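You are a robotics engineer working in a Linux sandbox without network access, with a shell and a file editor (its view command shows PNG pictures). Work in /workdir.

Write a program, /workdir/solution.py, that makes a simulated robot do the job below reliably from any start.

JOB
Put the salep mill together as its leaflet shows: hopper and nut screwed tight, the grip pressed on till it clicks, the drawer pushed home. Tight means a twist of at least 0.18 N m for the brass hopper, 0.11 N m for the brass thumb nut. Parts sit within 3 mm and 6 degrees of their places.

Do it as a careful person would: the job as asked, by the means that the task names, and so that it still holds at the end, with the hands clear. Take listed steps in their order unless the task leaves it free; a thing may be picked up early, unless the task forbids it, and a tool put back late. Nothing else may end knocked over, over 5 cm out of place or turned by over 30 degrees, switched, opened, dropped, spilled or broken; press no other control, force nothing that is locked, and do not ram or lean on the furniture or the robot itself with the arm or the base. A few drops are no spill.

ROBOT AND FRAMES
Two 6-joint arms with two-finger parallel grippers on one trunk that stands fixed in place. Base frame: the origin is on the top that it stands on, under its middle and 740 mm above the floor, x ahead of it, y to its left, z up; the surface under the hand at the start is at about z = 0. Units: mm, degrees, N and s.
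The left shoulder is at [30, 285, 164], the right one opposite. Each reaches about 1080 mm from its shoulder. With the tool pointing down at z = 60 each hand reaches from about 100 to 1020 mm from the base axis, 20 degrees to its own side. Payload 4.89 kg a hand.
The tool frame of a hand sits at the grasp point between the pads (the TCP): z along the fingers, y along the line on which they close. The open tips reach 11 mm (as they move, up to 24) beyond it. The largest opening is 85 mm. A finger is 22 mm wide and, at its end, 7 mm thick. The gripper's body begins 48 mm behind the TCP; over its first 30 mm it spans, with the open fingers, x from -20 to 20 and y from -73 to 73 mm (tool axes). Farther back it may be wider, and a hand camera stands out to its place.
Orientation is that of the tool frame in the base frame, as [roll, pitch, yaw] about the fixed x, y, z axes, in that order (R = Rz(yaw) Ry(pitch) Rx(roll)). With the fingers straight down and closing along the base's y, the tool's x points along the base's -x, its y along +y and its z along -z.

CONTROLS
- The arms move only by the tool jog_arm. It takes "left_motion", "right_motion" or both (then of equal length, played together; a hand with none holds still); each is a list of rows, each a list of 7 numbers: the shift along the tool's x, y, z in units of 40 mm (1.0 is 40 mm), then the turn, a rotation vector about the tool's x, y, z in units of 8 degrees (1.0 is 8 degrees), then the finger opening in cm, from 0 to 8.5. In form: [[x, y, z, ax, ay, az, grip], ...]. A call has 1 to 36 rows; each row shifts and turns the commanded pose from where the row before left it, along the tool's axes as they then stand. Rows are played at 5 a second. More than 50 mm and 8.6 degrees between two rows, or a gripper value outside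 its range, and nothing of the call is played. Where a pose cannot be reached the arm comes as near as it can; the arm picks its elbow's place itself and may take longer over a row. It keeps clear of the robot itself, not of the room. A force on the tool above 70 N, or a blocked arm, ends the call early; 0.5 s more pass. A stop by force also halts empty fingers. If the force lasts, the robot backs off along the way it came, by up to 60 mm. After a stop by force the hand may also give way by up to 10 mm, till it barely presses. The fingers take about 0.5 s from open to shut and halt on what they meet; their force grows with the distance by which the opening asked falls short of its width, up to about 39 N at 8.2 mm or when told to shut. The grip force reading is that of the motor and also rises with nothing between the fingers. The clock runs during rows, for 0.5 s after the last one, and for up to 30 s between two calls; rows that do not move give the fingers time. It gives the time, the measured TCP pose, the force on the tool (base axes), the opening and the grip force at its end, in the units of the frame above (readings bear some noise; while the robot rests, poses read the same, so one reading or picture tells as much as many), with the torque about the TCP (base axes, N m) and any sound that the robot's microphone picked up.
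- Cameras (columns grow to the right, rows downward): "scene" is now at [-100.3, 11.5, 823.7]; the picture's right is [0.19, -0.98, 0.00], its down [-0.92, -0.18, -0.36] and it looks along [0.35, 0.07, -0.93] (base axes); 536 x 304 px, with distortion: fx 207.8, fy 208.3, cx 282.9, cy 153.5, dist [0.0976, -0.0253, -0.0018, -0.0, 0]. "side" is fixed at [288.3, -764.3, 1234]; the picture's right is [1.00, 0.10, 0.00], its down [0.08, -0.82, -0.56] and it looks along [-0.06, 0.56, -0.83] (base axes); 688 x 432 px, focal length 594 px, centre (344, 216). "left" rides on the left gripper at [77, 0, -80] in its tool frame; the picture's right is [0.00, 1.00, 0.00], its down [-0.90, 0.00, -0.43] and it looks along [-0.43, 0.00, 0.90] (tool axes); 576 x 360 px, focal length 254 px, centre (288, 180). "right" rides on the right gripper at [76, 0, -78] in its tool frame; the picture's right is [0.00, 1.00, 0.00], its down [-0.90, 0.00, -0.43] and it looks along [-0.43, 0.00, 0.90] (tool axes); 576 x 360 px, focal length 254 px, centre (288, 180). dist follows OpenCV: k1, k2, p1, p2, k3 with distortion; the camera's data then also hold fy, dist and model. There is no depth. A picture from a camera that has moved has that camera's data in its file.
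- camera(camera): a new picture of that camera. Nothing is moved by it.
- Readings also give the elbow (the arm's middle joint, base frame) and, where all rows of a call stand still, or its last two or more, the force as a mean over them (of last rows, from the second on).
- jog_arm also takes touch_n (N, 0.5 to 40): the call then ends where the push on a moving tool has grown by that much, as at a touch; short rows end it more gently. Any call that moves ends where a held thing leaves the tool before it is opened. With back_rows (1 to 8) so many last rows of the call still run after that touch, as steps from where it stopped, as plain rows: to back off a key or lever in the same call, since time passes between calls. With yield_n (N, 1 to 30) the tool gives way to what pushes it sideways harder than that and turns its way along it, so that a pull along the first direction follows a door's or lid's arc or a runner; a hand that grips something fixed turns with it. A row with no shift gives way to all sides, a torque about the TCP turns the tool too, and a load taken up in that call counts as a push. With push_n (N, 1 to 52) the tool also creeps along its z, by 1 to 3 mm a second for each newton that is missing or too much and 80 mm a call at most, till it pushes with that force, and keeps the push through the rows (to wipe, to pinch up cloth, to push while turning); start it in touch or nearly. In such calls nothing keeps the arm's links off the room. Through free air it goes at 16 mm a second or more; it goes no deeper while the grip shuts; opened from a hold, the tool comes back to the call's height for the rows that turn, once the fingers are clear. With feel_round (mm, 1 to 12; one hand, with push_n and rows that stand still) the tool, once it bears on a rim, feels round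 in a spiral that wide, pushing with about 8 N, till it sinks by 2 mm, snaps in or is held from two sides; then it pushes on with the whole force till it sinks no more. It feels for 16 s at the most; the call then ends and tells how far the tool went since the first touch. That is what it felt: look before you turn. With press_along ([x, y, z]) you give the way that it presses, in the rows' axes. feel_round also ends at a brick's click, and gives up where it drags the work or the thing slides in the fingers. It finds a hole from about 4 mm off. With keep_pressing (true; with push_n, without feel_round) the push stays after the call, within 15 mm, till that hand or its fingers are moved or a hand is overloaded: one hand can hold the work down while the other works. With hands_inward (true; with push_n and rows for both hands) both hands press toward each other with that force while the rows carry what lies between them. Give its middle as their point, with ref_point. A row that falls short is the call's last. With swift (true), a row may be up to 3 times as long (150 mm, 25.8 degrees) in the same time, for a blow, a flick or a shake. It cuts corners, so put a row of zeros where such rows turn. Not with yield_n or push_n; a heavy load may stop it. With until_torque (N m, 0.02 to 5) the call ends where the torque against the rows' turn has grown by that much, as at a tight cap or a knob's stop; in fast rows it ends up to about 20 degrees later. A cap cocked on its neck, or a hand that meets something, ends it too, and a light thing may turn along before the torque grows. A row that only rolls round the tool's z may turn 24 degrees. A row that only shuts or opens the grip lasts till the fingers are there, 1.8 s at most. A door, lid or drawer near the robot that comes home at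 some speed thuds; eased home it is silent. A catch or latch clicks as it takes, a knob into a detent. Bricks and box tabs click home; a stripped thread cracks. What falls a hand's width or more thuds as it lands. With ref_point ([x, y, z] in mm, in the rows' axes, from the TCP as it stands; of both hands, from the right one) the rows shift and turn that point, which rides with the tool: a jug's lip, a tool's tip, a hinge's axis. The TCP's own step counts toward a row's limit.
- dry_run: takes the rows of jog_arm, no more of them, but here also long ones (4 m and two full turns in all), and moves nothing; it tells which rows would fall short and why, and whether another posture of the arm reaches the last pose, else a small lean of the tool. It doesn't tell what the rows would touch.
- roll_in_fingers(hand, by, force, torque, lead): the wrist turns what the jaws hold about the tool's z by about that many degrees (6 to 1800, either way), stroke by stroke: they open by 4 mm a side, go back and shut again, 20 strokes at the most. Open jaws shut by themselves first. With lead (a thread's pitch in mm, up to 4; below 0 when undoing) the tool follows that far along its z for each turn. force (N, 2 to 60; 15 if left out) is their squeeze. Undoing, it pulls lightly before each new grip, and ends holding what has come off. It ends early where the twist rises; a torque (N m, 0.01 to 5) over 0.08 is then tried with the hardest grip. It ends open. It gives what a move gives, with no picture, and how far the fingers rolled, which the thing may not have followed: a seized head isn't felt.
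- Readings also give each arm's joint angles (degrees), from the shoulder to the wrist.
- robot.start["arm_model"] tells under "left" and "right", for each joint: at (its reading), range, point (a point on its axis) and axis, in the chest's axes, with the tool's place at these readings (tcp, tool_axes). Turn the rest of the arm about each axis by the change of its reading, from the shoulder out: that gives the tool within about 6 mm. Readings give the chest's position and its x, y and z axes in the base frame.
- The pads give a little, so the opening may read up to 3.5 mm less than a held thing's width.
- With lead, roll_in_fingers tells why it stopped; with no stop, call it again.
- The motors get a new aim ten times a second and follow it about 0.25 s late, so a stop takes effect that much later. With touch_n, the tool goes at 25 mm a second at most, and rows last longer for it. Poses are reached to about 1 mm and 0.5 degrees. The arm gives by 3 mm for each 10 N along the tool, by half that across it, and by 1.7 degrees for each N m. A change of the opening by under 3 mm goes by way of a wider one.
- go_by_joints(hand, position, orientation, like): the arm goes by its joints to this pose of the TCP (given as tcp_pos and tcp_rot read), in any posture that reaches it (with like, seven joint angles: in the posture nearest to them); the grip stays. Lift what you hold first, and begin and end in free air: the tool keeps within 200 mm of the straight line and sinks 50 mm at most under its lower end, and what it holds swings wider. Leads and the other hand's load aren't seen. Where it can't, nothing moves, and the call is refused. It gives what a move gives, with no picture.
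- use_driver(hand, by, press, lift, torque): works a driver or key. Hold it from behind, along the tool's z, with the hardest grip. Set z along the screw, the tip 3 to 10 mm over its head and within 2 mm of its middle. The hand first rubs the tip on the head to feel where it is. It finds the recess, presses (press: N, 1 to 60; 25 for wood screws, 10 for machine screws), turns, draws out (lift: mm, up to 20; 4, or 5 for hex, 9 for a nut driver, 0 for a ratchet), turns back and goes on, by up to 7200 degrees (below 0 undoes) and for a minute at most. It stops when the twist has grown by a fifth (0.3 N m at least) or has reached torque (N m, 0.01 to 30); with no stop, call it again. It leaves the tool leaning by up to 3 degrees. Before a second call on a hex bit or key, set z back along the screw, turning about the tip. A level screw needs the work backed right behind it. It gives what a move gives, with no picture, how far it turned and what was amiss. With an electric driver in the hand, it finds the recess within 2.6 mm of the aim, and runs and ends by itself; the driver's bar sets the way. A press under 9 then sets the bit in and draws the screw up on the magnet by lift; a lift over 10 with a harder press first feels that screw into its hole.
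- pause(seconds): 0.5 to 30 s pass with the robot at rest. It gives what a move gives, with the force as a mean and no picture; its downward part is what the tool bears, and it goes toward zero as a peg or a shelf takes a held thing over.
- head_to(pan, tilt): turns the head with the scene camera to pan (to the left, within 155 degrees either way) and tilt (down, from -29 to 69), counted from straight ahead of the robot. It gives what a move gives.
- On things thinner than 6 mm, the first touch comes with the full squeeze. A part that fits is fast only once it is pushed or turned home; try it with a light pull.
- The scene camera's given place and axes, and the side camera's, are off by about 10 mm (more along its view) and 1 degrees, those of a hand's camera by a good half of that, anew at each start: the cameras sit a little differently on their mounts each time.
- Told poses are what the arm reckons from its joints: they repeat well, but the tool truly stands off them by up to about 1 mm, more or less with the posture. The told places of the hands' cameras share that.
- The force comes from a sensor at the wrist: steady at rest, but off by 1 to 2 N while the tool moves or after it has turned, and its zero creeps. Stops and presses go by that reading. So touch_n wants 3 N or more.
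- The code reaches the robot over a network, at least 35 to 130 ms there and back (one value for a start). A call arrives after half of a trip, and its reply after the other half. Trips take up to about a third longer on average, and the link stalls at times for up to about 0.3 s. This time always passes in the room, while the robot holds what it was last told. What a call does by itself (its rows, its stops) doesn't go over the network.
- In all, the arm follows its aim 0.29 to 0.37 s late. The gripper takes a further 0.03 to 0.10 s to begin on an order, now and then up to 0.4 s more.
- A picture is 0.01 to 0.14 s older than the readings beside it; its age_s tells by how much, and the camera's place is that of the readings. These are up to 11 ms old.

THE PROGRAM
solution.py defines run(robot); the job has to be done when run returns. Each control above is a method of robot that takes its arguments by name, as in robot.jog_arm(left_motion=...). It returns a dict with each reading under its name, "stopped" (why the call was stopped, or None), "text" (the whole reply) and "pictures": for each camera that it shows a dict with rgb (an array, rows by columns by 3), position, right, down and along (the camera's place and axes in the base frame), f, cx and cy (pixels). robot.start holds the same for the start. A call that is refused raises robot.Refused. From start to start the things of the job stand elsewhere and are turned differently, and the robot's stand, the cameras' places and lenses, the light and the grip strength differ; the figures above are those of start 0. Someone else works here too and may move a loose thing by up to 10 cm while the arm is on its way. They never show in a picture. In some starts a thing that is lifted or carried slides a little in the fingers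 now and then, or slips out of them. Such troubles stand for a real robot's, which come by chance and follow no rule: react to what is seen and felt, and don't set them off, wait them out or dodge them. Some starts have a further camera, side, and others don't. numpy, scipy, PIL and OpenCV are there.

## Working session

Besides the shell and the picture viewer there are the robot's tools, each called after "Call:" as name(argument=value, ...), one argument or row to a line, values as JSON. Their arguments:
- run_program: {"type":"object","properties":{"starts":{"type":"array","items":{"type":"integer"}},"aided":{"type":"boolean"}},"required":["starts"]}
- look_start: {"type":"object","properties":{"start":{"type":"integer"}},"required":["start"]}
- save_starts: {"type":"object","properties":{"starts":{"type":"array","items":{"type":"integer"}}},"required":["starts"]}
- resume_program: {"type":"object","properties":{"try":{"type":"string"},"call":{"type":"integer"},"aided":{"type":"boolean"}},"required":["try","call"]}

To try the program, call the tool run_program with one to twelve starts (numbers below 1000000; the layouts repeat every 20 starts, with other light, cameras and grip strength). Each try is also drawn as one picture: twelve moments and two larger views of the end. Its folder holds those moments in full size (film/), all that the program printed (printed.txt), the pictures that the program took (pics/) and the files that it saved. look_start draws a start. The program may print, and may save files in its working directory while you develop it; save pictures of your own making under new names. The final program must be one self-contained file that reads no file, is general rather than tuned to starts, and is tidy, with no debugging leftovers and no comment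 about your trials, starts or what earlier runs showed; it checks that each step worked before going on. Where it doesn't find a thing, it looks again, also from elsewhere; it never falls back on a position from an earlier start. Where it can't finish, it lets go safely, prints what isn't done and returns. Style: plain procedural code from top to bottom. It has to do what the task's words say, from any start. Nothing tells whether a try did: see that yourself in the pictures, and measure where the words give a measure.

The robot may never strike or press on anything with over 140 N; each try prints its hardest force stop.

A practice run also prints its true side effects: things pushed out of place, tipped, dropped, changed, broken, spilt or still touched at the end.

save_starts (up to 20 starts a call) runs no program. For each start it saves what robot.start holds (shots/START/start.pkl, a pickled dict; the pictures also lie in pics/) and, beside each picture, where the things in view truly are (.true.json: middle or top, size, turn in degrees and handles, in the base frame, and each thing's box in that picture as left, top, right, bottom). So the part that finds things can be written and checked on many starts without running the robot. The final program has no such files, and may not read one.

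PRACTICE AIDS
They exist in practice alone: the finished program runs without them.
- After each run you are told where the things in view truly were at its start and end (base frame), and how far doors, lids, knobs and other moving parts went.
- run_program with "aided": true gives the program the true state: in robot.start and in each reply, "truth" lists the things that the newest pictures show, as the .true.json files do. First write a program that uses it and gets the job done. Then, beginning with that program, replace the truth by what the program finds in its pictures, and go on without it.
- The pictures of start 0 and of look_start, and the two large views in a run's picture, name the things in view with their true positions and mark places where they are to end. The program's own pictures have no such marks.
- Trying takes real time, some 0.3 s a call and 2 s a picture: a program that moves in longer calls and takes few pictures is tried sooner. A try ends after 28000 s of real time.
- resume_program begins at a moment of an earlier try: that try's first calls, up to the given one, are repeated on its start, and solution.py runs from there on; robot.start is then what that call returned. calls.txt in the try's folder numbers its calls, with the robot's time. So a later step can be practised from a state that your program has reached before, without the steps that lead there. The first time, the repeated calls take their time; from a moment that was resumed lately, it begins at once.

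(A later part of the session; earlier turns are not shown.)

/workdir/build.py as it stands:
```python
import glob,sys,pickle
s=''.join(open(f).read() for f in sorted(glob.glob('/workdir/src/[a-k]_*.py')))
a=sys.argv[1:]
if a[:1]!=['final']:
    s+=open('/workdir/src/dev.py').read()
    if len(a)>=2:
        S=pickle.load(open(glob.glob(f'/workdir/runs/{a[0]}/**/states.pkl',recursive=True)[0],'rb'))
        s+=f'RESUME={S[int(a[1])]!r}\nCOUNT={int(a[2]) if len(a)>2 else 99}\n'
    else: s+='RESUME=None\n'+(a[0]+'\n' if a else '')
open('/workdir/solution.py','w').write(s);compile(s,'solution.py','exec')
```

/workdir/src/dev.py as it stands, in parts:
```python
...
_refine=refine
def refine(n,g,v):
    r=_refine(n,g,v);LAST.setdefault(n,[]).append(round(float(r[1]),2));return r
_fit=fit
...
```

Call:
run_program(
  starts=[40,43,48,51,52,53,54,55,56,57,58,59],
  aided=true,
)

```text
start 40: the simulator could not run this start; take another

start 43: the program ran to its end; ended at 197 s after 50 calls; force stops 0; side effects: none; picture: runs/018_start43/film.png
truly, at the start (base frame, mm): mill box middle [260.0, 28.0, 40.0], turned -176.0 degrees; powder drawer middle [167.0, 264.0, 27.0], turned 48.0 degrees; burr spindle middle [197.0, 367.0, 63.0], turned -36.0 degrees; ring burr middle [415.0, 94.0, 10.0], turned 34.0 degrees; hopper cover middle [394.0, -94.0, 21.0], turned -105.0 degrees; mill crank middle [235.0, -84.0, 23.0], turned 174.0 degrees; brass hopper middle [346.0, 428.0, 28.0], turned -109.0 degrees; brass thumb nut middle [315.0, -296.0, 10.0], turned -148.0 degrees; wooden grip middle [412.0, -8.0, 16.0], turned 119.0 degrees; mill leaflet middle [578.0, 50.0, 133.0], turned -92.0 degrees; crank board middle [328.0, -172.0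, 16.0], turned -90.0 degrees; burr board middle [299.0, 301.0, 16.0], turned -100.0 degrees
truly, at the end (base frame, mm): mill box middle [260.0, 28.0, 40.0], turned -176.0 degrees; powder drawer middle [167.0, 264.0, 27.0], turned 48.0 degrees; burr spindle middle [197.0, 367.0, 63.0], turned -36.0 degrees; ring burr middle [415.0, 94.0, 10.0], turned 34.0 degrees; hopper cover middle [394.0, -94.0, 21.0], turned -105.0 degrees; mill crank middle [235.0, -84.0, 23.0], turned 174.0 degrees; brass hopper middle [346.0, 428.0, 28.0], turned -109.0 degrees; brass thumb nut middle [315.0, -296.0, 10.0], turned -148.0 degrees; wooden grip middle [412.0, -8.0, 16.0], turned 119.0 degrees; burr board middle [299.0, 301.0, 16.0], turned -100.0 degrees; mill leaflet middle [578.0, 50.0, 133.0], turned -92.0 degrees
ile "solution.py", line 1328, in take
    if review(look(hand), name) > 12:
       ~~~~~~^^^^^^^^^^^^^^^^^^
  File "solution.py", line 1087, in review
    moves = [follow(name, view)]
             ~~~~~~^^^^^^^^^^^^
  File "solution.py", line 1848, in outer
    t=time.process_time();r=inner(*a,**k);t=time.process_time()-t;x=text(r,*a)
                            ~~~~~^^^^^^^^
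  File "solution.py", line 1069, in follow
    pose, score = refine(name, before, [view], earlier)
                  ~~~~~~^^^^^^^^^^^^^^^^^^^^^^^^^^^^^^^
TypeError: refine() takes 3 positional arguments but 4 were given

start 48: the simulator could not run this start; take another

start 51: the simulator could not run this start; take another

start 52: the simulator could not run this start; take another

start 53: the simulator could not run this start; take another

start 54: the simulator could not run this start; take another

start 55: the program ran to its end; ended at 213 s after 73 calls; force stops 0; side effects: none; picture: runs/018_start55/film.png
truly, at the start (base frame, mm): mill box middle [223.0, 1.0, 40.0], turned -81.0 degrees; powder drawer middle [371.0, 339.0, 22.0], turned 177.0 degrees; burr spindle middle [280.0, 336.0, 53.0], turned 27.0 degrees; ring burr middle [337.0, 182.0, 20.0], turned 85.0 degrees; hopper cover middle [229.0, -162.0, 21.0], turned 179.0 degrees; mill crank middle [132.0, -180.0, 13.0], turned 27.0 degrees; brass hopper middle [168.0, 139.0, 33.0], turned -140.0 degrees; brass thumb nut middle [268.0, -309.0, 20.0], turned -117.0 degrees; wooden grip middle [366.0, 57.0, 16.0], turned -99.0 degrees; mill leaflet middle [570.0, -7.0, 133.0], turned -90.0 degrees; burr board middle [325.0, 206.0, 16.0], turned -89.0 degrees; crank board middle [313.0, -249.0, 16.0], turned -90.0 degrees
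truly, at the end (base frame, mm): mill box middle [157.0, -5.0, 40.0], turned -82.0 degrees; powder drawer middle [371.0, 339.0, 22.0], turned 177.0 degrees; burr spindle middle [280.0, 336.0, 53.0], turned 27.0 degrees; ring burr middle [337.0, 182.0, 20.0], turned 85.0 degrees; hopper cover middle [229.0, -162.0, 21.0], turned 179.0 degrees; mill crank middle [132.0, -180.0, 13.0], turned 27.0 degrees; brass hopper middle [168.0, 139.0, 33.0], turned -140.0 degrees; brass thumb nut middle [268.0, -309.0, 20.0], turned -117.0 degrees; wooden grip middle [366.0, 57.0, 16.0], turned -99.0 degrees; burr board middle [325.0, 206.0, 16.0], turned -89.0 degrees; crank board middle [313.0, -249.0, 16.0], turned -90.0 degrees; mill leaflet middle [570.0, -7.0, 133.0], turned -90.0 degrees
Setback: the left camera's pictures of the box don't agree.
ile "solution.py", line 1328, in take
    if review(look(hand), name) > 12:
       ~~~~~~^^^^^^^^^^^^^^^^^^
  File "solution.py", line 1087, in review
    moves = [follow(name, view)]
             ~~~~~~^^^^^^^^^^^^
  File "solution.py", line 1848, in outer
    t=time.process_time();r=inner(*a,**k);t=time.process_time()-t;x=text(r,*a)
                            ~~~~~^^^^^^^^
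  File "solution.py", line 1069, in follow
    pose, score = refine(name, before, [view], earlier)
                  ~~~~~~^^^^^^^^^^^^^^^^^^^^^^^^^^^^^^^
TypeError: refine() takes 3 positional arguments but 4 were given

start 56: the simulator could not run this start; take another

start 57: the simulator could not run this start; take another

start 58: the program ran to its end; ended at 72 s after 38 calls; force stops 0; side effects: none; picture: runs/018_start58/film.png
truly, at the start (base frame, mm): mill box middle [338.0, 86.0, 40.0], turned -89.0 degrees; powder drawer middle [253.0, 341.0, 27.0], turned 142.0 degrees; burr spindle middle [195.0, 50.0, 53.0], turned -133.0 degrees; ring burr middle [382.0, 335.0, 20.0], turned -175.0 degrees; hopper cover middle [469.0, 88.0, 11.0], turned 93.0 degrees; mill crank middle [252.0, -112.0, 23.0], turned 114.0 degrees; brass hopper middle [358.0, 211.0, 38.0], turned 163.0 degrees; brass thumb nut middle [424.0, -260.0, 10.0], turned 103.0 degrees; wooden grip middle [484.0, -263.0, 16.0], turned 128.0 degrees; mill leaflet middle [620.0, 93.0, 133.0], turned -90.0 degrees; burr board middle [362.0, 306.0, 16.0], turned -96.0 degrees; crank board middle [349.0, -111.0, 16.0], turned -89.0 degrees
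truly, at the end (base frame, mm): mill box middle [338.0, 86.0, 40.0], turned -89.0 degrees; powder drawer middle [253.0, 341.0, 27.0], turned 142.0 degrees; burr spindle middle [195.0, 50.0, 53.0], turned -133.0 degrees; ring burr middle [382.0, 335.0, 20.0], turned -175.0 degrees; hopper cover middle [469.0, 88.0, 11.0], turned 93.0 degrees; mill crank middle [252.0, -112.0, 23.0], turned 114.0 degrees; brass hopper middle [358.0, 211.0, 38.0], turned 163.0 degrees; brass thumb nut middle [424.0, -260.0, 10.0], turned 103.0 degrees; wooden grip middle [484.0, -263.0, 16.0], turned 128.0 degrees; crank board middle [349.0, -111.0, 16.0], turned -89.0 degrees; burr board middle [362.0, 306.0, 16.0], turned -96.0 degrees; mill leaflet middle [620.0, 93.0, 133.0], turned -90.0 degrees; purple t-shirt middle [317.0, -645.0, 29.0], its own corners (two of the hem, then the upper outer ends) [[338.0, -596.0, 2.0], [332.0, -662.0, 1.0], [336.0, -728.0, 1.0], [280.0, -579.0, 1.0]], the middle of its top edge [306.0, -697.0, 24.0], 20% lying open
ile "solution.py", line 1328, in take
    if review(look(hand), name) > 12:
       ~~~~~~^^^^^^^^^^^^^^^^^^
  File "solution.py", line 1087, in review
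    moves = [follow(name, view)]
             ~~~~~~^^^^^^^^^^^^
  File "solution.py", line 1848, in outer
    t=time.process_time();r=inner(*a,**k);t=time.process_time()-t;x=text(r,*a)
                            ~~~~~^^^^^^^^
  File "solution.py", line 1069, in follow
    pose, score = refine(name, before, [view], earlier)
                  ~~~~~~^^^^^^^^^^^^^^^^^^^^^^^^^^^^^^^
TypeError: refine() takes 3 positional arguments but 4 were given

start 59: the simulator could not run this start; take another
```

```bash
cd /workdir && sed -i 's/^def refine(n,g,v):/def refine(n,*a):/; s/r=_refine(n,g,v);/r=_refine(n,*a);/' src/dev.py && python build.py; ls runs | tail -5; free -m; df -h /workdir | tail -1; du -sh runs; python -m pyflakes solution.py 2>&1 | head
```

```text
018_start55
018_start56
018_start57
018_start58
018_start59
               total        used        free      shared  buff/cache   available
Mem:            3984         373        3568          13         268        3611
Swap:              0           0           0
/dev/vda        252G  4.9G   77G   7% /
3.1G	runs
python3.13: No module named pyflakes
```

```bash
cd /workdir && ls -la --time-style=full-iso runs/018_start40 runs/018_start43 runs/018_start56 | cut -c20-120; tail -3 runs/018_start58/calls.txt | cut -c1-100; grep "^#" runs/018_start55/log.txt | cut -c1-130 | head -24
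```

```text
 agent  4096 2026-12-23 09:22:46.232081052 +0000 .
 agent  4096 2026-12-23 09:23:04.400080236 +0000 ..
 agent  4096 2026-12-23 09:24:03.368077587 +0000 .link
 agent  3007 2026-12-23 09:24:36.160076115 +0000 log.txt
 agent  4096 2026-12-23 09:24:03.366568669 +0000 pics
 agent     0 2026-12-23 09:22:43.984081153 +0000 printed.txt
 agent 98143 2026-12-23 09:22:43.478727324 +0000 solution.py



 agent     4096 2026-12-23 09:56:58.147988902 +0000 .
 agent     4096 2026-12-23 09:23:04.400080236 +0000 ..
 agent      875 1970-01-01 00:00:00.000000000 +0000 calls.txt
 agent     4096 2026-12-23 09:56:58.131988903 +0000 film
 agent  1407990 1970-01-01 00:00:00.000000000 +0000 film.png
 agent     7407 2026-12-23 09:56:42.351989612 +0000 log.txt
 agent     4096 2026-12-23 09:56:42.331989613 +0000 pics
 agent      601 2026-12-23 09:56:42.351989612 +0000 printed.txt
 agent    98143 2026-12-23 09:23:04.324253804 +0000 solution.py
 agent     3674 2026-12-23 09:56:42.363379407 +0000 states.pkl
 agent 13134162 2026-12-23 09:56:42.359989611 +0000 views.pkl



 agent  4096 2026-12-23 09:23:10.516079961 +0000 .
 agent  4096 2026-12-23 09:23:04.400080236 +0000 ..
 agent  4096 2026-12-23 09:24:31.688076316 +0000 .link
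 agent  2828 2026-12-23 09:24:36.612076095 +0000 log.txt
 agent  4096 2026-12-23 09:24:31.670935330 +0000 pics
 agent     0 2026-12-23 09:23:04.042954675 +0000 printed.txt
 agent 98143 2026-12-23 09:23:02.991593464 +0000 solution.py
36 66.3 s camera
37 71.5 s jog_arm
38 72.1 s camera
# STEP take_stock call 2 t 2.2
# TRULY MOVED mill box [223.0, 1.0, 40.0] -81.0 [162.0, -4.0, 40.0] -82.0 0
# fit_mount left [0.3 1.5 2.6] [0.25 0.23 0.34 0.16 0.26 0.3  0.16] 
# SETBACK the left camera's pictures of the box don't agree 
# fit_mount left [ 1.8 -2.   1.7] [0.57 0.65 0.61 0.   0.45 0.62 0.64] 
# fit_mount right [-6.2 -2.2  9.1] [0.64 0.71 0.57 0.   0.52 0.52 0.61] 
# spot hopper [174.2, 138.4, 7.0] y2.9 t13.0 0.51 ERR [0.0, -0.7, 0.8] true y-140.0 t13 
# spot cover [228.7, -162.0, 10.0] y1.1 t0.0 0.59 ERR [-0.3, -0.0, 0.0] true y179.0 t0 
# spot drawer [370.8, 326.7, 7.4] y176.7 t7.4 0.49 ERR [0.2, -1.3, 1.1] true y177.0 t8 (41s)
# spot drawer [370.0, 326.4, 8.1] y176.8 t7.3 0.49 ERR [-0.5, -1.6, 1.8] true y177.0 t8 (11s)
# spot crank [99.5, -195.8, 0.0] y26.7 t0.0 0.46 ERR [-1.2, -0.0, -0.5] true y27.0 t0 (15s)
# spot crank [100.0, -195.8, 0.0] y27.0 t0.0 0.46 ERR [-0.8, 0.1, -0.5] true y27.0 t0 (7s)
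# spot grip [365.9, 56.5, 0.0] y0.7 t0.0 0.58 ERR [-0.1, -0.5, 0.3] true y-99.0 t0 
# spot nut [268.5, -309.0, 10.0] y0.1 t0.0 0.54 ERR [0.5, 0.0, 0.3] true y-117.0 t0 
# spot spindle [280.0, 335.5, -0.0] y-5.9 t0.0 0.53 ERR [-0.0, -0.5, -0.0] true y27.0 t0 (6s)
# spot ring [336.9, 180.5, 10.0] y-94.3 t0.0 0.55 ERR [-0.1, -1.5, 0.0] true y85.0 t0 (18s)
# face_front [156.6, -4.5, 0.0] y-82.0 t0.0 ERR [-0.4, 0.5, 0.0] true y-82.0 t0 
# STEP slide_drawer_in call 71 t 207.4
# choose_grasp box right [0.0, 0.0, 93.5] y-60.0 t180.0 [ 59. 305. 171.  -0.  -0. -21.] 
# Traceback (most recent call last):
# REPORT dra 414.6/8 spi 367.2/0 rin 266.4/0 hop 158.2/13 cov 204.2/0 cra 245.0/0 nut 353.5/0 gri 211.8/0 crank dir 109.0
# cpu 283.63995669
```

Call:
run_program(
  starts=[48,51,54,55,56,57,58,59],
  aided=true,
)

```text
start 48: the program ran to its end; ended at 924 s after 329 calls; force stops 0; side effects: none; picture: runs/019_start48/film.png
truly, at the start (base frame, mm): mill box middle [317.0, 52.0, 40.0], turned -76.0 degrees; powder drawer middle [202.0, 231.0, 22.0], turned -67.0 degrees; burr spindle middle [427.0, 312.0, 63.0], turned 68.0 degrees; ring burr middle [352.0, 295.0, 20.0], turned 175.0 degrees; hopper cover middle [531.0, -282.0, 11.0], turned -55.0 degrees; mill crank middle [273.0, -191.0, 23.0], turned 18.0 degrees; brass hopper middle [370.0, 220.0, 38.0], turned -105.0 degrees; brass thumb nut middle [474.0, 3.0, 10.0], turned -154.0 degrees; wooden grip middle [411.0, -288.0, 26.0], turned 168.0 degrees; crank board middle [364.0, -218.0, 16.0], turned -93.0 degrees; mill leaflet middle [625.0, 26.0, 133.0], turned -89.0 degrees; burr board middle [378.0, 258.0, 16.0], turned -90.0 degrees
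truly, at the end (base frame, mm): mill box middle [314.0, 52.0, 40.0], turned -74.0 degrees; powder drawer middle [299.0, 49.0, 39.0], turned -74.0 degrees; burr spindle middle [314.0, 51.0, 112.0], turned -81.0 degrees; ring burr middle [314.0, 52.0, 80.0], turned 105.0 degrees; hopper cover middle [314.0, 51.0, 130.0], turned -53.0 degrees; mill crank middle [324.0, 16.0, 155.0], turned -74.0 degrees; brass hopper middle [314.0, 52.0, 98.0], turned -144.0 degrees; brass thumb nut middle [314.0, 50.0, 163.0], turned -28.0 degrees; wooden grip middle [335.0, -19.0, 167.0], turned -116.0 degrees; burr board middle [378.0, 258.0, 16.0], turned -90.0 degrees
The mill is put together.

start 51: the program ran to its end; ended at 915 s after 340 calls; force stops 0; side effects: none; picture: runs/019_start51/film.png
truly, at the start (base frame, mm): mill box middle [288.0, 43.0, 40.0], turned -90.0 degrees; powder drawer middle [198.0, 408.0, 27.0], turned 153.0 degrees; burr spindle middle [400.0, 224.0, 63.0], turned -37.0 degrees; ring burr middle [404.0, 51.0, 10.0], turned 54.0 degrees; hopper cover middle [263.0, -154.0, 21.0], turned 8.0 degrees; mill crank middle [154.0, -14.0, 13.0], turned -154.0 degrees; brass hopper middle [120.0, 223.0, 28.0], turned 114.0 degrees; brass thumb nut middle [189.0, -252.0, 20.0], turned -101.0 degrees; wooden grip middle [175.0, -171.0, 26.0], turned 99.0 degrees; mill leaflet middle [580.0, 23.0, 133.0], turned -92.0 degrees; burr board middle [306.0, 287.0, 16.0], turned -100.0 degrees; crank board middle [297.0, -218.0, 16.0], turned -85.0 degrees
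truly, at the end (base frame, mm): mill box middle [283.0, 47.0, 40.0], turned -91.0 degrees; powder drawer middle [269.0, 48.0, 39.0], turned -91.0 degrees; burr spindle middle [283.0, 46.0, 112.0], turned -39.0 degrees; ring burr middle [282.0, 47.0, 80.0], turned 88.0 degrees; hopper cover middle [283.0, 46.0, 130.0], turned -10.0 degrees; mill crank middle [283.0, 9.0, 155.0], turned -90.0 degrees; brass hopper middle [283.0, 47.0, 98.0], turned 167.0 degrees; brass thumb nut middle [283.0, 45.0, 163.0], turned -180.0 degrees; wooden grip middle [283.0, -27.0, 167.0], turned 97.0 degrees; burr board middle [306.0, 287.0, 16.0], turned -100.0 degrees
The mill is put together.

start 54: the program ran to its end; ended at 1047 s after 347 calls; force stops 0; side effects: none; picture: runs/019_start54/film.png
truly, at the start (base frame, mm): mill box middle [345.0, 47.0, 40.0], turned -76.0 degrees; powder drawer middle [304.0, 382.0, 24.0], turned -60.0 degrees; burr spindle middle [239.0, 217.0, 63.0], turned 109.0 degrees; ring burr middle [152.0, 181.0, 10.0], turned -53.0 degrees; hopper cover middle [268.0, -126.0, 21.0], turned 17.0 degrees; mill crank middle [155.0, -22.0, 13.0], turned 174.0 degrees; brass hopper middle [149.0, 73.0, 28.0], turned -101.0 degrees; brass thumb nut middle [315.0, -285.0, 20.0], turned -28.0 degrees; wooden grip middle [428.0, -283.0, 16.0], turned 155.0 degrees; mill leaflet middle [580.0, -5.0, 133.0], turned -91.0 degrees; burr board middle [328.0, 258.0, 16.0], turned -90.0 degrees
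truly, at the end (base frame, mm): mill box middle [342.0, 50.0, 40.0], turned -77.0 degrees; powder drawer middle [327.0, 47.0, 39.0], turned -77.0 degrees; burr spindle middle [342.0, 49.0, 112.0], turned -145.0 degrees; ring burr middle [342.0, 49.0, 80.0], turned 103.0 degrees; hopper cover middle [342.0, 49.0, 130.0], turned 15.0 degrees; mill crank middle [351.0, 14.0, 155.0], turned -76.0 degrees; brass hopper middle [342.0, 50.0, 98.0], turned -134.0 degrees; brass thumb nut middle [342.0, 49.0, 163.0], turned 57.0 degrees; wooden grip middle [359.0, -21.0, 168.0], turned -156.0 degrees
Setback: the crank has moved.
The mill is put together.

start 55: the program ran to its end; ended at 1242 s after 443 calls; force stops 0; side effects: none; picture: runs/019_start55/film.png
truly, at the start (base frame, mm): mill box middle [223.0, 1.0, 40.0], turned -81.0 degrees; powder drawer middle [371.0, 339.0, 22.0], turned 177.0 degrees; burr spindle middle [280.0, 336.0, 53.0], turned 27.0 degrees; ring burr middle [337.0, 182.0, 20.0], turned 85.0 degrees; hopper cover middle [229.0, -162.0, 21.0], turned 179.0 degrees; mill crank middle [132.0, -180.0, 13.0], turned 27.0 degrees; brass hopper middle [168.0, 139.0, 33.0], turned -140.0 degrees; brass thumb nut middle [268.0, -309.0, 20.0], turned -117.0 degrees; wooden grip middle [366.0, 57.0, 16.0], turned -99.0 degrees; mill leaflet middle [570.0, -7.0, 133.0], turned -90.0 degrees; burr board middle [325.0, 206.0, 16.0], turned -89.0 degrees; crank board middle [313.0, -249.0, 16.0], turned -90.0 degrees
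truly, at the end (base frame, mm): mill box middle [241.0, 4.0, 40.0], turned -86.0 degrees; powder drawer middle [227.0, 3.0, 39.0], turned -86.0 degrees; burr spindle middle [241.0, 5.0, 112.0], turned -35.0 degrees; ring burr middle [241.0, 4.0, 80.0], turned 93.0 degrees; hopper cover middle [241.0, 4.0, 130.0], turned 178.0 degrees; mill crank middle [243.0, -31.0, 155.0], turned -86.0 degrees; brass hopper middle [241.0, 4.0, 98.0], turned 148.0 degrees; brass thumb nut middle [241.0, 4.0, 163.0], turned 161.0 degrees; wooden grip middle [246.0, -67.0, 169.0], turned -140.0 degrees
Setback: the drawer missed its opening.
Setback: the right hand can't reach its place.
Setback: the right hand can't reach its place.
Setback: the right hand can't reach its place.
Setback: the right hand can't reach its place.
Setback: the nut slipped out of the fingers.
The mill is put together.

start 56: the program ran to its end; ended at 908 s after 299 calls; force stops 0; side effects: none; picture: runs/019_start56/film.png
truly, at the start (base frame, mm): mill box middle [245.0, 42.0, 40.0], turned 10.0 degrees; powder drawer middle [199.0, 294.0, 27.0], turned -129.0 degrees; burr spindle middle [400.0, 412.0, 53.0], turned -90.0 degrees; ring burr middle [417.0, 323.0, 20.0], turned 164.0 degrees; hopper cover middle [419.0, -91.0, 21.0], turned 37.0 degrees; mill crank middle [484.0, 14.0, 13.0], turned 93.0 degrees; brass hopper middle [434.0, 179.0, 34.0], turned 136.0 degrees; brass thumb nut middle [439.0, -168.0, 20.0], turned -119.0 degrees; wooden grip middle [163.0, -145.0, 12.0], turned -78.0 degrees; mill leaflet middle [625.0, 38.0, 133.0], turned -89.0 degrees; crank board middle [378.0, -172.0, 16.0], turned -90.0 degrees
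truly, at the end (base frame, mm): mill box middle [243.0, 44.0, 40.0], turned 8.0 degrees; powder drawer middle [244.0, 30.0, 39.0], turned 8.0 degrees; burr spindle middle [244.0, 44.0, 112.0], turned 120.0 degrees; ring burr middle [243.0, 44.0, 80.0], turned -171.0 degrees; hopper cover middle [245.0, 44.0, 130.0], turned 116.0 degrees; mill crank middle [280.0, 49.0, 155.0], turned 8.0 degrees; brass hopper middle [243.0, 44.0, 98.0], turned 146.0 degrees; brass thumb nut middle [245.0, 44.0, 163.0], turned 96.0 degrees; wooden grip middle [316.0, 55.0, 168.0], turned -27.0 degrees; burr board middle [331.0, 270.0, 16.0], turned -76.0 degrees
The mill is put together.

start 57: the program ran to its end; ended at 882 s after 341 calls; force stops 0; side effects: none; picture: runs/019_start57/film.png
truly, at the start (base frame, mm): mill box middle [305.0, -9.0, 40.0], turned -132.0 degrees; powder drawer middle [446.0, 220.0, 27.0], turned 23.0 degrees; burr spindle middle [486.0, 338.0, 53.0], turned -169.0 degrees; ring burr middle [546.0, 247.0, 10.0], turned 97.0 degrees; hopper cover middle [401.0, -170.0, 21.0], turned -172.0 degrees; mill crank middle [495.0, -334.0, 13.0], turned -173.0 degrees; brass hopper middle [246.0, 143.0, 38.0], turned -28.0 degrees; brass thumb nut middle [255.0, -256.0, 20.0], turned -108.0 degrees; wooden grip middle [392.0, -276.0, 26.0], turned -54.0 degrees; mill leaflet middle [620.0, -7.0, 133.0], turned -90.0 degrees; burr board middle [378.0, 208.0, 16.0], turned -90.0 degrees; crank board middle [378.0, -222.0, 16.0], turned -90.0 degrees
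truly, at the end (base frame, mm): mill box middle [305.0, -10.0, 40.0], turned -134.0 degrees; powder drawer middle [295.0, 0.0, 39.0], turned -134.0 degrees; burr spindle middle [305.0, -11.0, 112.0], turned 158.0 degrees; ring burr middle [305.0, -10.0, 80.0], turned 46.0 degrees; hopper cover middle [305.0, -11.0, 130.0], turned -113.0 degrees; mill crank middle [280.0, -37.0, 155.0], turned -133.0 degrees; brass hopper middle [305.0, -10.0, 98.0], turned -84.0 degrees; brass thumb nut middle [304.0, -11.0, 163.0], turned -179.0 degrees; wooden grip middle [255.0, -64.0, 168.0], turned -9.0 degrees
Setback: the ring is not where it was.
The mill is put together.

start 58: the program ran to its end; ended at 978 s after 359 calls; force stops 0; side effects: none; picture: runs/019_start58/film.png
truly, at the start (base frame, mm): mill box middle [338.0, 86.0, 40.0], turned -89.0 degrees; powder drawer middle [253.0, 341.0, 27.0], turned 142.0 degrees; burr spindle middle [195.0, 50.0, 53.0], turned -133.0 degrees; ring burr middle [382.0, 335.0, 20.0], turned -175.0 degrees; hopper cover middle [469.0, 88.0, 11.0], turned 93.0 degrees; mill crank middle [252.0, -112.0, 23.0], turned 114.0 degrees; brass hopper middle [358.0, 211.0, 38.0], turned 163.0 degrees; brass thumb nut middle [424.0, -260.0, 10.0], turned 103.0 degrees; wooden grip middle [484.0, -263.0, 16.0], turned 128.0 degrees; mill leaflet middle [620.0, 93.0, 133.0], turned -90.0 degrees; burr board middle [362.0, 306.0, 16.0], turned -96.0 degrees; crank board middle [349.0, -111.0, 16.0], turned -89.0 degrees
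truly, at the end (base frame, mm): mill box middle [331.0, 102.0, 40.0], turned -109.0 degrees; powder drawer middle [317.0, 107.0, 39.0], turned -109.0 degrees; burr spindle middle [331.0, 102.0, 112.0], turned -57.0 degrees; ring burr middle [331.0, 103.0, 80.0], turned -109.0 degrees; hopper cover middle [330.0, 102.0, 130.0], turned 103.0 degrees; mill crank middle [319.0, 67.0, 155.0], turned -108.0 degrees; brass hopper middle [331.0, 102.0, 98.0], turned 113.0 degrees; brass thumb nut middle [330.0, 100.0, 163.0], turned 145.0 degrees; wooden grip middle [307.0, 32.0, 167.0], turned -176.0 degrees; burr board middle [362.0, 306.0, 16.0], turned -96.0 degrees; purple t-shirt middle [317.0, -645.0, 29.0], its own corners (two of the hem, then the upper outer ends) [[338.0, -596.0, 2.0], [332.0, -662.0, 1.0], [336.0, -728.0, 1.0], [280.0, -579.0, 1.0]], the middle of its top edge [306.0, -697.0, 24.0], 20% lying open
Setback: the drawer has moved.
The mill is put together.

start 59: the program ran to its end; ended at 847 s after 314 calls; force stops 0; side effects: none; picture: runs/019_start59/film.png
truly, at the start (base frame, mm): mill box middle [284.0, -18.0, 40.0], turned -16.0 degrees; powder drawer middle [247.0, 163.0, 27.0], turned -180.0 degrees; burr spindle middle [424.0, 10.0, 53.0], turned -1.0 degrees; ring burr middle [469.0, 321.0, 16.0], turned -23.0 degrees; hopper cover middle [199.0, -231.0, 11.0], turned -3.0 degrees; mill crank middle [484.0, -366.0, 13.0], turned -63.0 degrees; brass hopper middle [325.0, 352.0, 28.0], turned 132.0 degrees; brass thumb nut middle [468.0, -86.0, 10.0], turned 20.0 degrees; wooden grip middle [424.0, -277.0, 26.0], turned 101.0 degrees; mill leaflet middle [620.0, -7.0, 133.0], turned -90.0 degrees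; burr board middle [378.0, 208.0, 16.0], turned -90.0 degrees; crank board middle [378.0, -222.0, 16.0], turned -90.0 degrees
truly, at the end (base frame, mm): mill box middle [284.0, -18.0, 40.0], turned -17.0 degrees; powder drawer middle [280.0, -31.0, 39.0], turned -17.0 degrees; burr spindle middle [285.0, -18.0, 112.0], turned -84.0 degrees; ring burr middle [285.0, -18.0, 80.0], turned -18.0 degrees; hopper cover middle [285.0, -18.0, 130.0], turned -27.0 degrees; mill crank middle [321.0, -28.0, 155.0], turned -16.0 degrees; brass hopper middle [284.0, -18.0, 98.0], turned 93.0 degrees; brass thumb nut middle [287.0, -18.0, 163.0], turned -45.0 degrees; wooden grip middle [356.0, -38.0, 167.0], turned 147.0 degrees
Setback: the drawer has moved.
The mill is put together.
```

```bash
cd /workdir && wc -l src/*.py && cat src/i_skills.py
```

```text
   183 src/a_geom.py
    74 src/b_models.py
    54 src/base0.py
   130 src/c_fit.py
   319 src/d_find.py
   109 src/dev.py
   122 src/e_arm.py
   120 src/f_move.py
   207 src/g_look.py
   158 src/h_plan.py
   439 src/i_skills.py
    59 src/j_run.py
    80 src/old_motion.py
    77 src/test1.py
    42 src/test2.py
    39 src/test3.py
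    37 src/test4.py
    21 src/test5.py
    35 src/test6.py
    26 src/test7.py
  2331 total


# ---------------------------------------------------------------- taking and putting down

def come_down(hand, goal):
    """Lower the hand to a pose, feeling for the last of the way."""
    if aims[hand][2, 3] > goal[2, 3] + 50:
        reach(hand, shift(z=aims[hand][2, 3] - goal[2, 3] - 5) @ goal, shift(z=40) @ goal, rest=0)
    reach(hand, shift(z=0.8 * (aims[hand][2, 3] - goal[2, 3])) @ goal, goal, pace=5, touch_n=6)


def take(name, hand, grasp, width):
    """Shut the hand on a thing, having looked that it is still there."""
    travel(hand, world[name] @ grasp, width + SLACK)
    if review(look(hand), name) > 12:
        raise Setback(f"the {name} or a thing near it has moved")
    goal = world[name] @ grasp
    clear = apply(world[name], THINGS[name]["point"])[:, 2].max() - apply(goal, hand_corners(width))[:, 2].min() + 15
    if aims[hand][2, 3] > goal[2, 3] + max(clear, 35) + 15:
        reach(hand, shift(z=max(clear, 35)) @ goal)
        if follow(name, look(hand)) > 12:
            raise Setback(f"the {name} has moved")
    lost[name] = apply(world[name], THINGS[name]["middle"])
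    come_down(hand, world[name] @ grasp)
    in_hand = inv(tool_pose(hand)) @ world[name]
    set_jaws(hand, 0)
    if not -4.5 < opening_of(hand) - width < 2.5:
        balked.append((hand, aims[hand]))
        raise Setback(f"the fingers missed the {name}")
    del lost[name]
    return in_hand


def pick(name, choice):
    hand, grasp, width = choice
    held[hand] = name, take(name, hand, grasp, width), width
    del world[name], seen[name]
    move(hand, shift(z=45) @ aims[hand])
    check_load(hand, look(hand))
    return hand


def check_load(hand, view):
    """Measure how the load sits in the fingers, where it may have slid or tipped between the pads."""
    name, in_hand, width = held[hand]
    own = [dict(view, tool=np.eye(4), held=[])]
    pose, score = fit(name, in_hand, own, [0.7, 0.7, 0.4, 1.5, 0.7, 1], (4, 3, 2, 2))
    slides = [(0, 0, 0)] + [(x, z, angle) for x in (-5, 0, 5) for z in (0, 6) for angle in (-12, 0, 12)] * bool(score < FOUND)
    slid, better = max((fit(name, shift(x, 0, z + 15) @ turn(y=angle) @ shift(z=-15) @ in_hand, own, [5, 0.7, 5, 1.5, 10, 1],
                            (10, 7, 5, 3, 2, 2)) for x, z, angle in slides), key=lambda found: found[1])
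    pose = slid if better > score + 0.05 else pose
    if match(name, pose, own, []) < STILL:
        raise Setback(f"the {name} sits askew in the fingers")
    held[hand] = name, pose, width


def let_go(hand):
    """Open the fingers and rise clear."""
    if hand in held:
        name, in_hand, width = held.pop(hand)
        world[name] = tool_pose(hand) @ in_hand
        set_jaws(hand, width + SLACK)
    elif jaws[hand] == 0 and opening_of(hand) > 1:
        set_jaws(hand, opening_of(hand) + SLACK)
    rise(hand)


def put_down(hand):
    """Set the load down at a free spot, as upright as the grip allows."""
    name, in_hand, width = held[hand]
    spots = free_spots(name, aims[hand])
    for lean in LEANS[name] + (180 - tilt(in_hand),):
        ways = placings(name, spots, lean, inv(in_hand), width)
        number = choose_way(hand, ways)
        if number is not None:
            goal = ways[number][0] @ inv(in_hand)
            travel(hand, goal)
            come_down(hand, shift(z=30) @ goal)
            if not move(hand, shift(z=5) @ goal, pace=4, rest=0, touch_n=5):
                move(hand, shift(z=-1.5) @ goal, pace=1.5, touch_n=4)
            let_go(hand)
            lost[name] = apply(world[name], THINGS[name]["middle"])
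            return
    raise Setback(f"there is no place to put the {name} down")


def set_aside(name):
    """Move a part to a free spot; returns whether it could be taken."""
    search(name)
    choice = grasp_for_moving(name)
    if choice:
        put_down(pick(name, choice))
    return bool(choice)


def drag_clear(name):
    """With the shut finger tips on its top, draw a part a little away from what hems it in."""
    points = apply(world[name], THINGS[name]["skin"])
    top = points[np.argmax(points[:, 2] - 0.05 * np.linalg.norm(points - points.mean(axis=0), axis=1))]
    floor = top * (1, 1, 0) + np.mgrid[-120:121:4, -120:121:4, 0:1].reshape(3, -1).T
    feet = [apply(shoulder(hand), np.c_[arc(75), np.zeros(SIDES)]) for hand in HANDS] + [np.c_[arc(60), np.zeros(SIDES)]]
    walls = cKDTree(np.vstack([cloud(around(name)), floor[ground(floor) > points[:, 2].min() + 5], *feet])[:, :2])
    step = min(arc(10, 0, 330, 12), key=lambda step: np.sum(1 / (walls.query(points[:, :2] + step)[0] + 5) ** 2))
    ways = [[shift(*share * step, 6 + pitch / 6) @ shift(*top) @ turn(z=heading(step) + yaw) @ turn(y=pitch) @ turn(z=spin) @ DOWN
             @ shift(z=-tip_reach(0)) for share in (-0.7, 1.8)] for yaw in YAWS[::3] for pitch in (0, 25, 45) for spin in (0, 180)]
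    (cost, number), hand = min((best_way(judge(hand, around(name)), ways, np.eye(4), 0), hand) for hand in HANDS)
    if cost == np.inf:
        raise Setback(f"the {name} lies out of reach")
    start, end = ways[number]
    travel(hand, start, 0)
    lost[name] = top
    come_down(hand, start)
    move(hand, shift(z=-18) @ start, pace=1.2, touch_n=3)
    move(hand, end @ inv(start) @ aims[hand], pace=2)
    rise(hand)


def get_hold(name, ways):
    """Take a part so that it can be led along one of its ways, first moving it or a neighbour if need be."""
    for hand in list(held):
        if held[hand][0] == name and choose_way(hand, at_box(ways)) is not None:
            return hand
        put_down(hand)
    for _ in range(4):
        search(name)
        choice = choose_grasp(name, lambda *_: at_box(ways))
        if choice:
            return pick(name, choice)
        if not set_aside(name):
            neighbour = in_the_way(name)
            if not (neighbour and set_aside(neighbour)):
                drag_clear(name)
    raise Setback(f"no grip on the {name} lets it be fitted")


def fetch(name, ways):
    """Bring a part to above the start of one of its ways (in the box's frame). Returns the hand and that way."""
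    hand = get_hold(name, ways)
    for _ in range(3):
        number = choose_way(hand, at_box(ways))
        if number is None:
            break
        travel(hand, world["box"] @ ways[number][0] @ inv(held[hand][1]))
        view, in_hand = look(hand), held[hand][1]
        check_load(hand, view)
        if review(dict(view, held=load_of(hand)), "box") < 12 and max(apart(in_hand, held[hand][1])) < 4:
            return hand, ways[number]
    raise Setback(f"the {name} can't be brought to its place as it is held")


# ---------------------------------------------------------------- fitting the parts

DROPS = dict(   # heights over its seat: where a part is about to meet its close fit, and where the hand leaves it
    spindle=(15, 0), ring=(13, 2.5), hopper=(14, 4.4), cover=(22, 0), crank=(24, 0), nut=(17, 6.8), grip=(21, 0))
THREADS = dict(  # pitch and twist for running a part down; then twist, step and downward push for tightening it
    hopper=(2.0, 0.07, 0.29, 1.2, 16), nut=(1.0, 0.18, 0.17, 3.0, 2))


def add_to_mill(name, seat):
    """Make a fitted part a piece of the box's shape."""
    world.pop(name, None)
    lost.pop(name, None)
    mill[name] = seat
    solids = [dict(solid, pose=place @ solid["pose"]) for part, place in mill.items() for solid in SOLIDS[part]]
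    THINGS["box"] = shape(SOLIDS["box"] + solids, *GRAIN["box"])
    sketch.cache_clear()


def sight_box(view):
    """The box's pose as closely as one picture tells it, with the arm's own small errors taken in."""
    follow("box", view)
    return fit("box", world["box"], [view], [2, 2, 0.7, 0.15, 0.15, 2], (3, 2, 2), around("box"))[0]


def sight_part(name, expected, view, box):
    """A part's pose in the box's frame as a picture shows it near where it is expected, and how well that fits."""
    others = [("bare box", box)] + [(part, box @ place) for part, place in mill.items() if part != name]
    spread = [4, 4, 0.5, 0.5, 0.5, 4] if name == "drawer" else [0.7, 0.7, 3, 2, 2, 4]
    pose, score = fit(name, box @ expected, [view], spread, (6, 4, 3, 2, 2), others)
    return inv(box) @ pose, score


def sight_crank(view, box):
    """Measure the crank's pose in the box's frame, wherever it points."""
    nut, last = [("nut", box @ mill["nut"])], heading(mill["crank"][:, 0])
    found = [fit("crank", box @ SEATS["crank"] @ turn(z=last + angle) @ SAG, [view], [3, 3, 0.7, 1.5, 1.5, 4], others=nut)
             for angle in range(0, 360, 5)]
    pose, score = max(found, key=lambda one: one[1] + 0.1 * (one is found[0]))
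    if score < 0.45:
        balked.append((view["hand"], view["tool"]))
        raise Setback("the crank is not to be seen")
    pose = inv(box) @ pose
    add_to_mill("crank", SEATS["crank"] @ turn(z=heading(pose[:, 0])) @ SAG)
    return pose


def view_of_box(point):
    """A picture of a point of the box's frame."""
    views = look_at(apply(world["box"], point), 220)
    if not views:
        raise Setback("there is no room to look at the box")
    return views[0]


def work_at_box(ways, opening, hands=HANDS, other_pose=None):
    """Bring an empty hand down to the start of the easiest of some tool ways (box's frame). Returns the hand and way."""
    (cost, number), hand = min((best_way(judge(hand, around("box"), [("box", world["box"])], other_pose=other_pose),
                                         at_box(ways), np.eye(4), opening), hand) for hand in hands)
    if cost == np.inf:
        raise Setback("there is no room for the hand at the box")
    travel(hand, world["box"] @ ways[number][0], opening, alone=other_pose is None)
    if review(look(hand), "box") > 6:
        raise Setback("the box or a thing near it has moved")
    come_down(hand, world["box"] @ ways[number][0])
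    return hand, ways[number]


def make_room():
    """Clear the lane before the box: shift the box if it faces something that stays put, and move parts aside."""
    for way in itertools.islice(roomier_places(), 10):
        if max(apart(way[0], world["box"])) < 1:
            break
        choice = choose_grasp("box", lambda *_: [way])
        if choice:
            hand, in_hand = choice[0], take("box", *choice)
            lift = shift(z=2.5)
            reach(hand, lift @ aims[hand], lift @ way[0] @ inv(in_hand), way[0] @ inv(in_hand), pace=4)
            world["box"] = way[0]
            let_go(hand)
            follow("box", look(hand))
            break
    for name, pose in around("box", "drawer", "leaflet", *BOARDS):
        if lane_gap(world["box"], cloud([(name, pose)])).min() < 3:
            set_aside(name)


def slide_drawer_in():
    if not held:
        make_room()
    hand, (outside, inside) = fetch("drawer", [[shift(0, out, 1.8) @ SEATS["drawer"] for out in (-98, -46)]])
    come_down(hand, world["box"] @ outside @ inv(held[hand][1]))
    view = look(hand)
    check_load(hand, view)
    if follow("box", view) > 6:
        raise Setback("the box has moved")
    outside, goal = (world["box"] @ pose @ inv(held[hand][1]) for pose in (outside, inside))
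    for lift in (shift(), shift(z=1.6), shift(z=-1.4)):
        move(hand, lift @ outside, lift @ goal, pace=4, touch_n=5)
        if apart(tool_pose(hand), goal)[0] < 6 and move(hand, shift(z=-7) @ goal, pace=1.2, touch_n=3):
            let_go(hand)
            add_to_mill("drawer", shift(z=-1.8) @ inside)
            return
        move(hand, lift @ outside, pace=6)
    raise Setback("the drawer missed its opening")


def sight_drawer(view):
    """Measure how far the drawer stands out of the box."""
    box = sight_box(view)
    pose, score = max((sight_part("drawer", shift(y=-out) @ SEATS["drawer"], view, box) for out in range(0, 60, 5)),
                      key=lambda found: found[1])
    if score < STILL:
        balked.append((view["hand"], view["tool"]))
        raise Setback("the drawer is not to be seen in the box")
    add_to_mill("drawer", pose)
    return SEATS["drawer"][1, 3] - pose[1, 3]


def push_drawer_home():
    """Push on the knob with shut fingers till the drawer is seen to be home."""
    view, knob = view_of_box((0, -70, 39)), SEATS["drawer"] @ shift(0, -62, 11)
    for _ in range(3):
        out = sight_drawer(view)
        if out < 1.8:
            return
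        ends = [knob @ turn(x=lean) @ shift(y=-half) @ turn(z=yaw) @ DOWN @ shift(z=-tip_reach(0))
                for lean in (0, 20, 35) for yaw, half in ((90, 11), (270, 11), (0, 13), (180, 13))]
        body = cloud([("bare box", np.eye(4))] + [part for part in mill.items() if part[0] != "drawer"])
        hand, (start,) = work_at_box([[shift(y=-out - 8) @ end] for end in ends
                                      if box_gaps(hand_boxes(0), apply(inv(end), body)).min() > 3], 0)
        move(hand, world["box"] @ shift(y=out + 3) @ start, pace=4, rest=0, touch_n=5)
        move(hand, world["box"] @ shift(y=out + 15) @ start, pace=1.2, touch_n=4)
        move(hand, world["box"] @ shift(y=out) @ start, rest=0)
        rise(hand)
        view = look(hand)
    raise Setback("the drawer does not go home")


def height_over(hand, seat):
    return (inv(seat) @ tool_pose(hand) @ held[hand][1])[2, 3]


def press(hand, force, *goals, **options):
    """Bear down with a force, standing still or going through some poses."""
    move(hand, *goals, rest=1 if goals else 5, push_n=force, press_along=(-aims[hand][2, :3]).tolist(), **options)
    aims[hand] = tool_pose(hand)


def turn_till_it_drops(hand, seat, depth, strokes):
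    """Bear lightly on the load and turn it to and fro about its own axis till it sinks to a depth."""
    for stroke in strokes:
        if height_over(hand, seat) < depth:
            return
        in_hand = held[hand][1]
        press(hand, 4, *(aims[hand] @ in_hand @ turn(z=angle) @ inv(in_hand) for angle in np.linspace(0, stroke, 9)[1:]))


def check_seat(name, expected, seat, rest, view):
    """See that a part stands on its seat or at most rest above it; returns how far it is turned on it."""
    for _ in range(3):
        pose, score = sight_part(name, expected, view, sight_box(view))
        off = inv(seat) @ pose
        if score > STILL and np.hypot(*off[:2, 3]) < 3 and off[2, 3] < 3 + rest and tilt(off) < 6:
            return heading(off[:, 0])
        balked.append((view["hand"], view["tool"]))
        view = view_of_box(apply(seat, THINGS[name]["middle"]))
    raise Setback(f"the {name} does not sit in its seat")


def insert(name):
    """Lower a part into its seat from above, feeling for the fit where it catches."""
    entry, rest = DROPS[name]
    sweep = (0, 70) if name == "crank" else (0,)
    hand, way = fetch(name, [[shift(z=rest) @ SEATS[name] @ turn(z=yaw + extra) for extra in sweep]
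                             for yaw in ((0, 180) if name == "ring" else YAWS)])
    seat, above = shift(z=-rest) @ way[0], shift(z=entry)
    come_down(hand, above @ world["box"] @ seat @ inv(held[hand][1]))
    view, before = look(hand), world["box"]
    check_load(hand, view)
    box = sight_box(view)
    if apart(box, before)[0] > 4:
        raise Setback("the box has moved")
    if name == "grip":
        seat[:2, 3] = apply(sight_crank(dict(view, held=load_of(hand)), box), (CRANK_THROW, 0, 20))[:2]
        if apart(seat, way[0])[0] > 8:
            raise Setback("the crank has turned")
    goal, link["clicks"] = box @ seat @ inv(held[hand][1]), 0
    move(hand, above @ goal)
    settle(hand, above @ goal, held[hand][1][:3, 3])
    move(hand, shift(z=rest - 1.5) @ goal, pace=1.5, touch_n=5)
    if height_over(hand, box @ seat) > rest + (11 if name == "crank" else 2):
        press(hand, 8, feel_round=3)
    turn_till_it_drops(hand, box @ seat, rest + 2, dict(crank=[14] * 5 + [-14] * 5, ring=[12, -12, -12]).get(name, []))
    if name != "ring":
        press(hand, 8)
    if name == "grip" and not link["clicks"] and height_over(hand, box @ seat) < 6:
        press(hand, 15)
    if not (link["clicks"] if name == "grip" else -3.5 < height_over(hand, box @ seat) - rest < 2):
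        balked.append((hand, aims[hand]))
        raise Setback(f"the {name} did not go home in its seat")
    if name == "grip":
        seat = way[0]
        move(hand, box @ seat @ inv(held[hand][1]), pace=1.5)
    let_go(hand)
    lost[name] = world[name][:3, 3]
    rest *= name in THREADS
    expected = inv(box) @ world[name]
    expected[2, 3] = seat[2, 3] + rest
    add_to_mill(name, shift(z=rest) @ seat @ turn(z=check_seat(name, expected, seat, rest, look(hand))))


def axis_ways(name, angles):
    """Ways for the hand to grip a fitted part from straight above and turn it clockwise by some angles."""
    (_, _, height), width, _, depths, _ = GRIPS[name][0]
    grip = shift(z=mill[name][2, 3] + height - depths[0] + tip_reach(width))
    return [[grip @ turn(z=yaw - angle) @ DOWN for angle in angles] for yaw in YAWS], width + SLACK


def twist_tight(hand, torque, step, push):
    """Grip what lies between the fingers and turn it in small steps; returns whether it stood up to the torque."""
    idle, twists = twist_on(hand), [0.0] * 4
    set_jaws(hand, 0)
    press(hand, push)
    while len(twists) < 28 and np.median(twists[-4:]) < torque:
        move(hand, aims[hand] @ turn(z=step if twists[-1] < torque else step / 3), rest=2, push_n=push)
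        twists.append(twist_on(hand) - idle)
    press(hand, 1)
    set_jaws(hand, opening_of(hand) + SLACK)
    return max(np.median(twists[-4:]), np.median(twists[-12:]) / 0.8) >= torque


def screw_tight(name, hands=HANDS, other_pose=None):
    """Run a part down its thread and tighten it. Returns the hand that did so."""
    pitch, snug, *tightening = THREADS[name]
    hand, way = work_at_box(*axis_ways(name, (0, -40, 60, 120, 180)), hands, other_pose)
    start = world["box"] @ way[0]
    lowest = start[2, 3] - (mill[name][2, 3] - SEATS[name][2, 3])
    set_jaws(hand, 0)
    if abs(opening_of(hand) - GRIPS[name][0][1]) > 4.5:
        raise Setback(f"the fingers missed the {name}")
    press(hand, 5)
    for _ in range(6):
        stopped = call("roll_in_fingers", hand=hand, by=860, force=10, torque=snug, lead=pitch)
        aims[hand], jaws[hand] = tool_pose(hand), opening_of(hand)
        if stopped and "twist" not in stopped:
            raise Setback(f"turning the {name} failed: {stopped}")
        start[:3, 3] = *aims[hand][:2, 3], max(aims[hand][2, 3], lowest)
        mill[name] = shift(z=start[2, 3] - lowest) @ SEATS[name]
        turned = wrap(heading(start[:, 0]) - heading(aims[hand][:, 0]) - 80) + 80
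        reach(hand, start @ turn(z=turned / 2), start)
        if stopped and twist_tight(hand, *tightening):
            rise(hand)
            add_to_mill(name, SEATS[name])
            return hand
    raise Setback(f"the {name} does not come tight")


def tighten_hopper():
    check_seat("hopper", SEATS["hopper"], SEATS["hopper"], 0, look(screw_tight("hopper")))


def tighten_nut():
    """Stand one hand's fingers in the crank's way, so that the spindle can't turn along, and screw the nut tight."""
    stops = [[turn(z=side + yaw - heading(world["box"][:, 0])) @ shift(CRANK_THROW, 0, 147) @ turn(y=55) @ DOWN
              @ turn(z=180) @ shift(z=6 - tip_reach(0))] for side in (90, -90) for yaw in range(-60, 61, 15)]
    holder, _ = work_at_box(stops, 0)
    park(screw_tight("nut", [OTHER[holder]], aims[holder]))
    move(holder, aims[holder] @ shift(z=-35))
    check_seat("nut", SEATS["nut"], SEATS["nut"], 0, view_of_box((0, 0, 160)))


def swing_crank():
    """Turn the spindle forward, by its nut, till the crank points to the side as on the leaflet."""
    for within in (2, 2.5, 3, 4):
        view = view_of_box((0, 0, 175))
        angle = (heading(sight_crank(view, sight_box(view))[:, 0]) + 20) % 360 - 20
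        if abs(angle) < within:
            return
        hand, way = work_at_box(*axis_ways("nut", np.linspace(0, min(angle, 270), 4)))
        set_jaws(hand, 0)
        move(hand, *(world["box"] @ pose for pose in way[1:]))
        let_go(hand)
    raise Setback("the crank does not come round to the side")


def press_grip_on():
    if not held:
        swing_crank()
    insert("grip")
```

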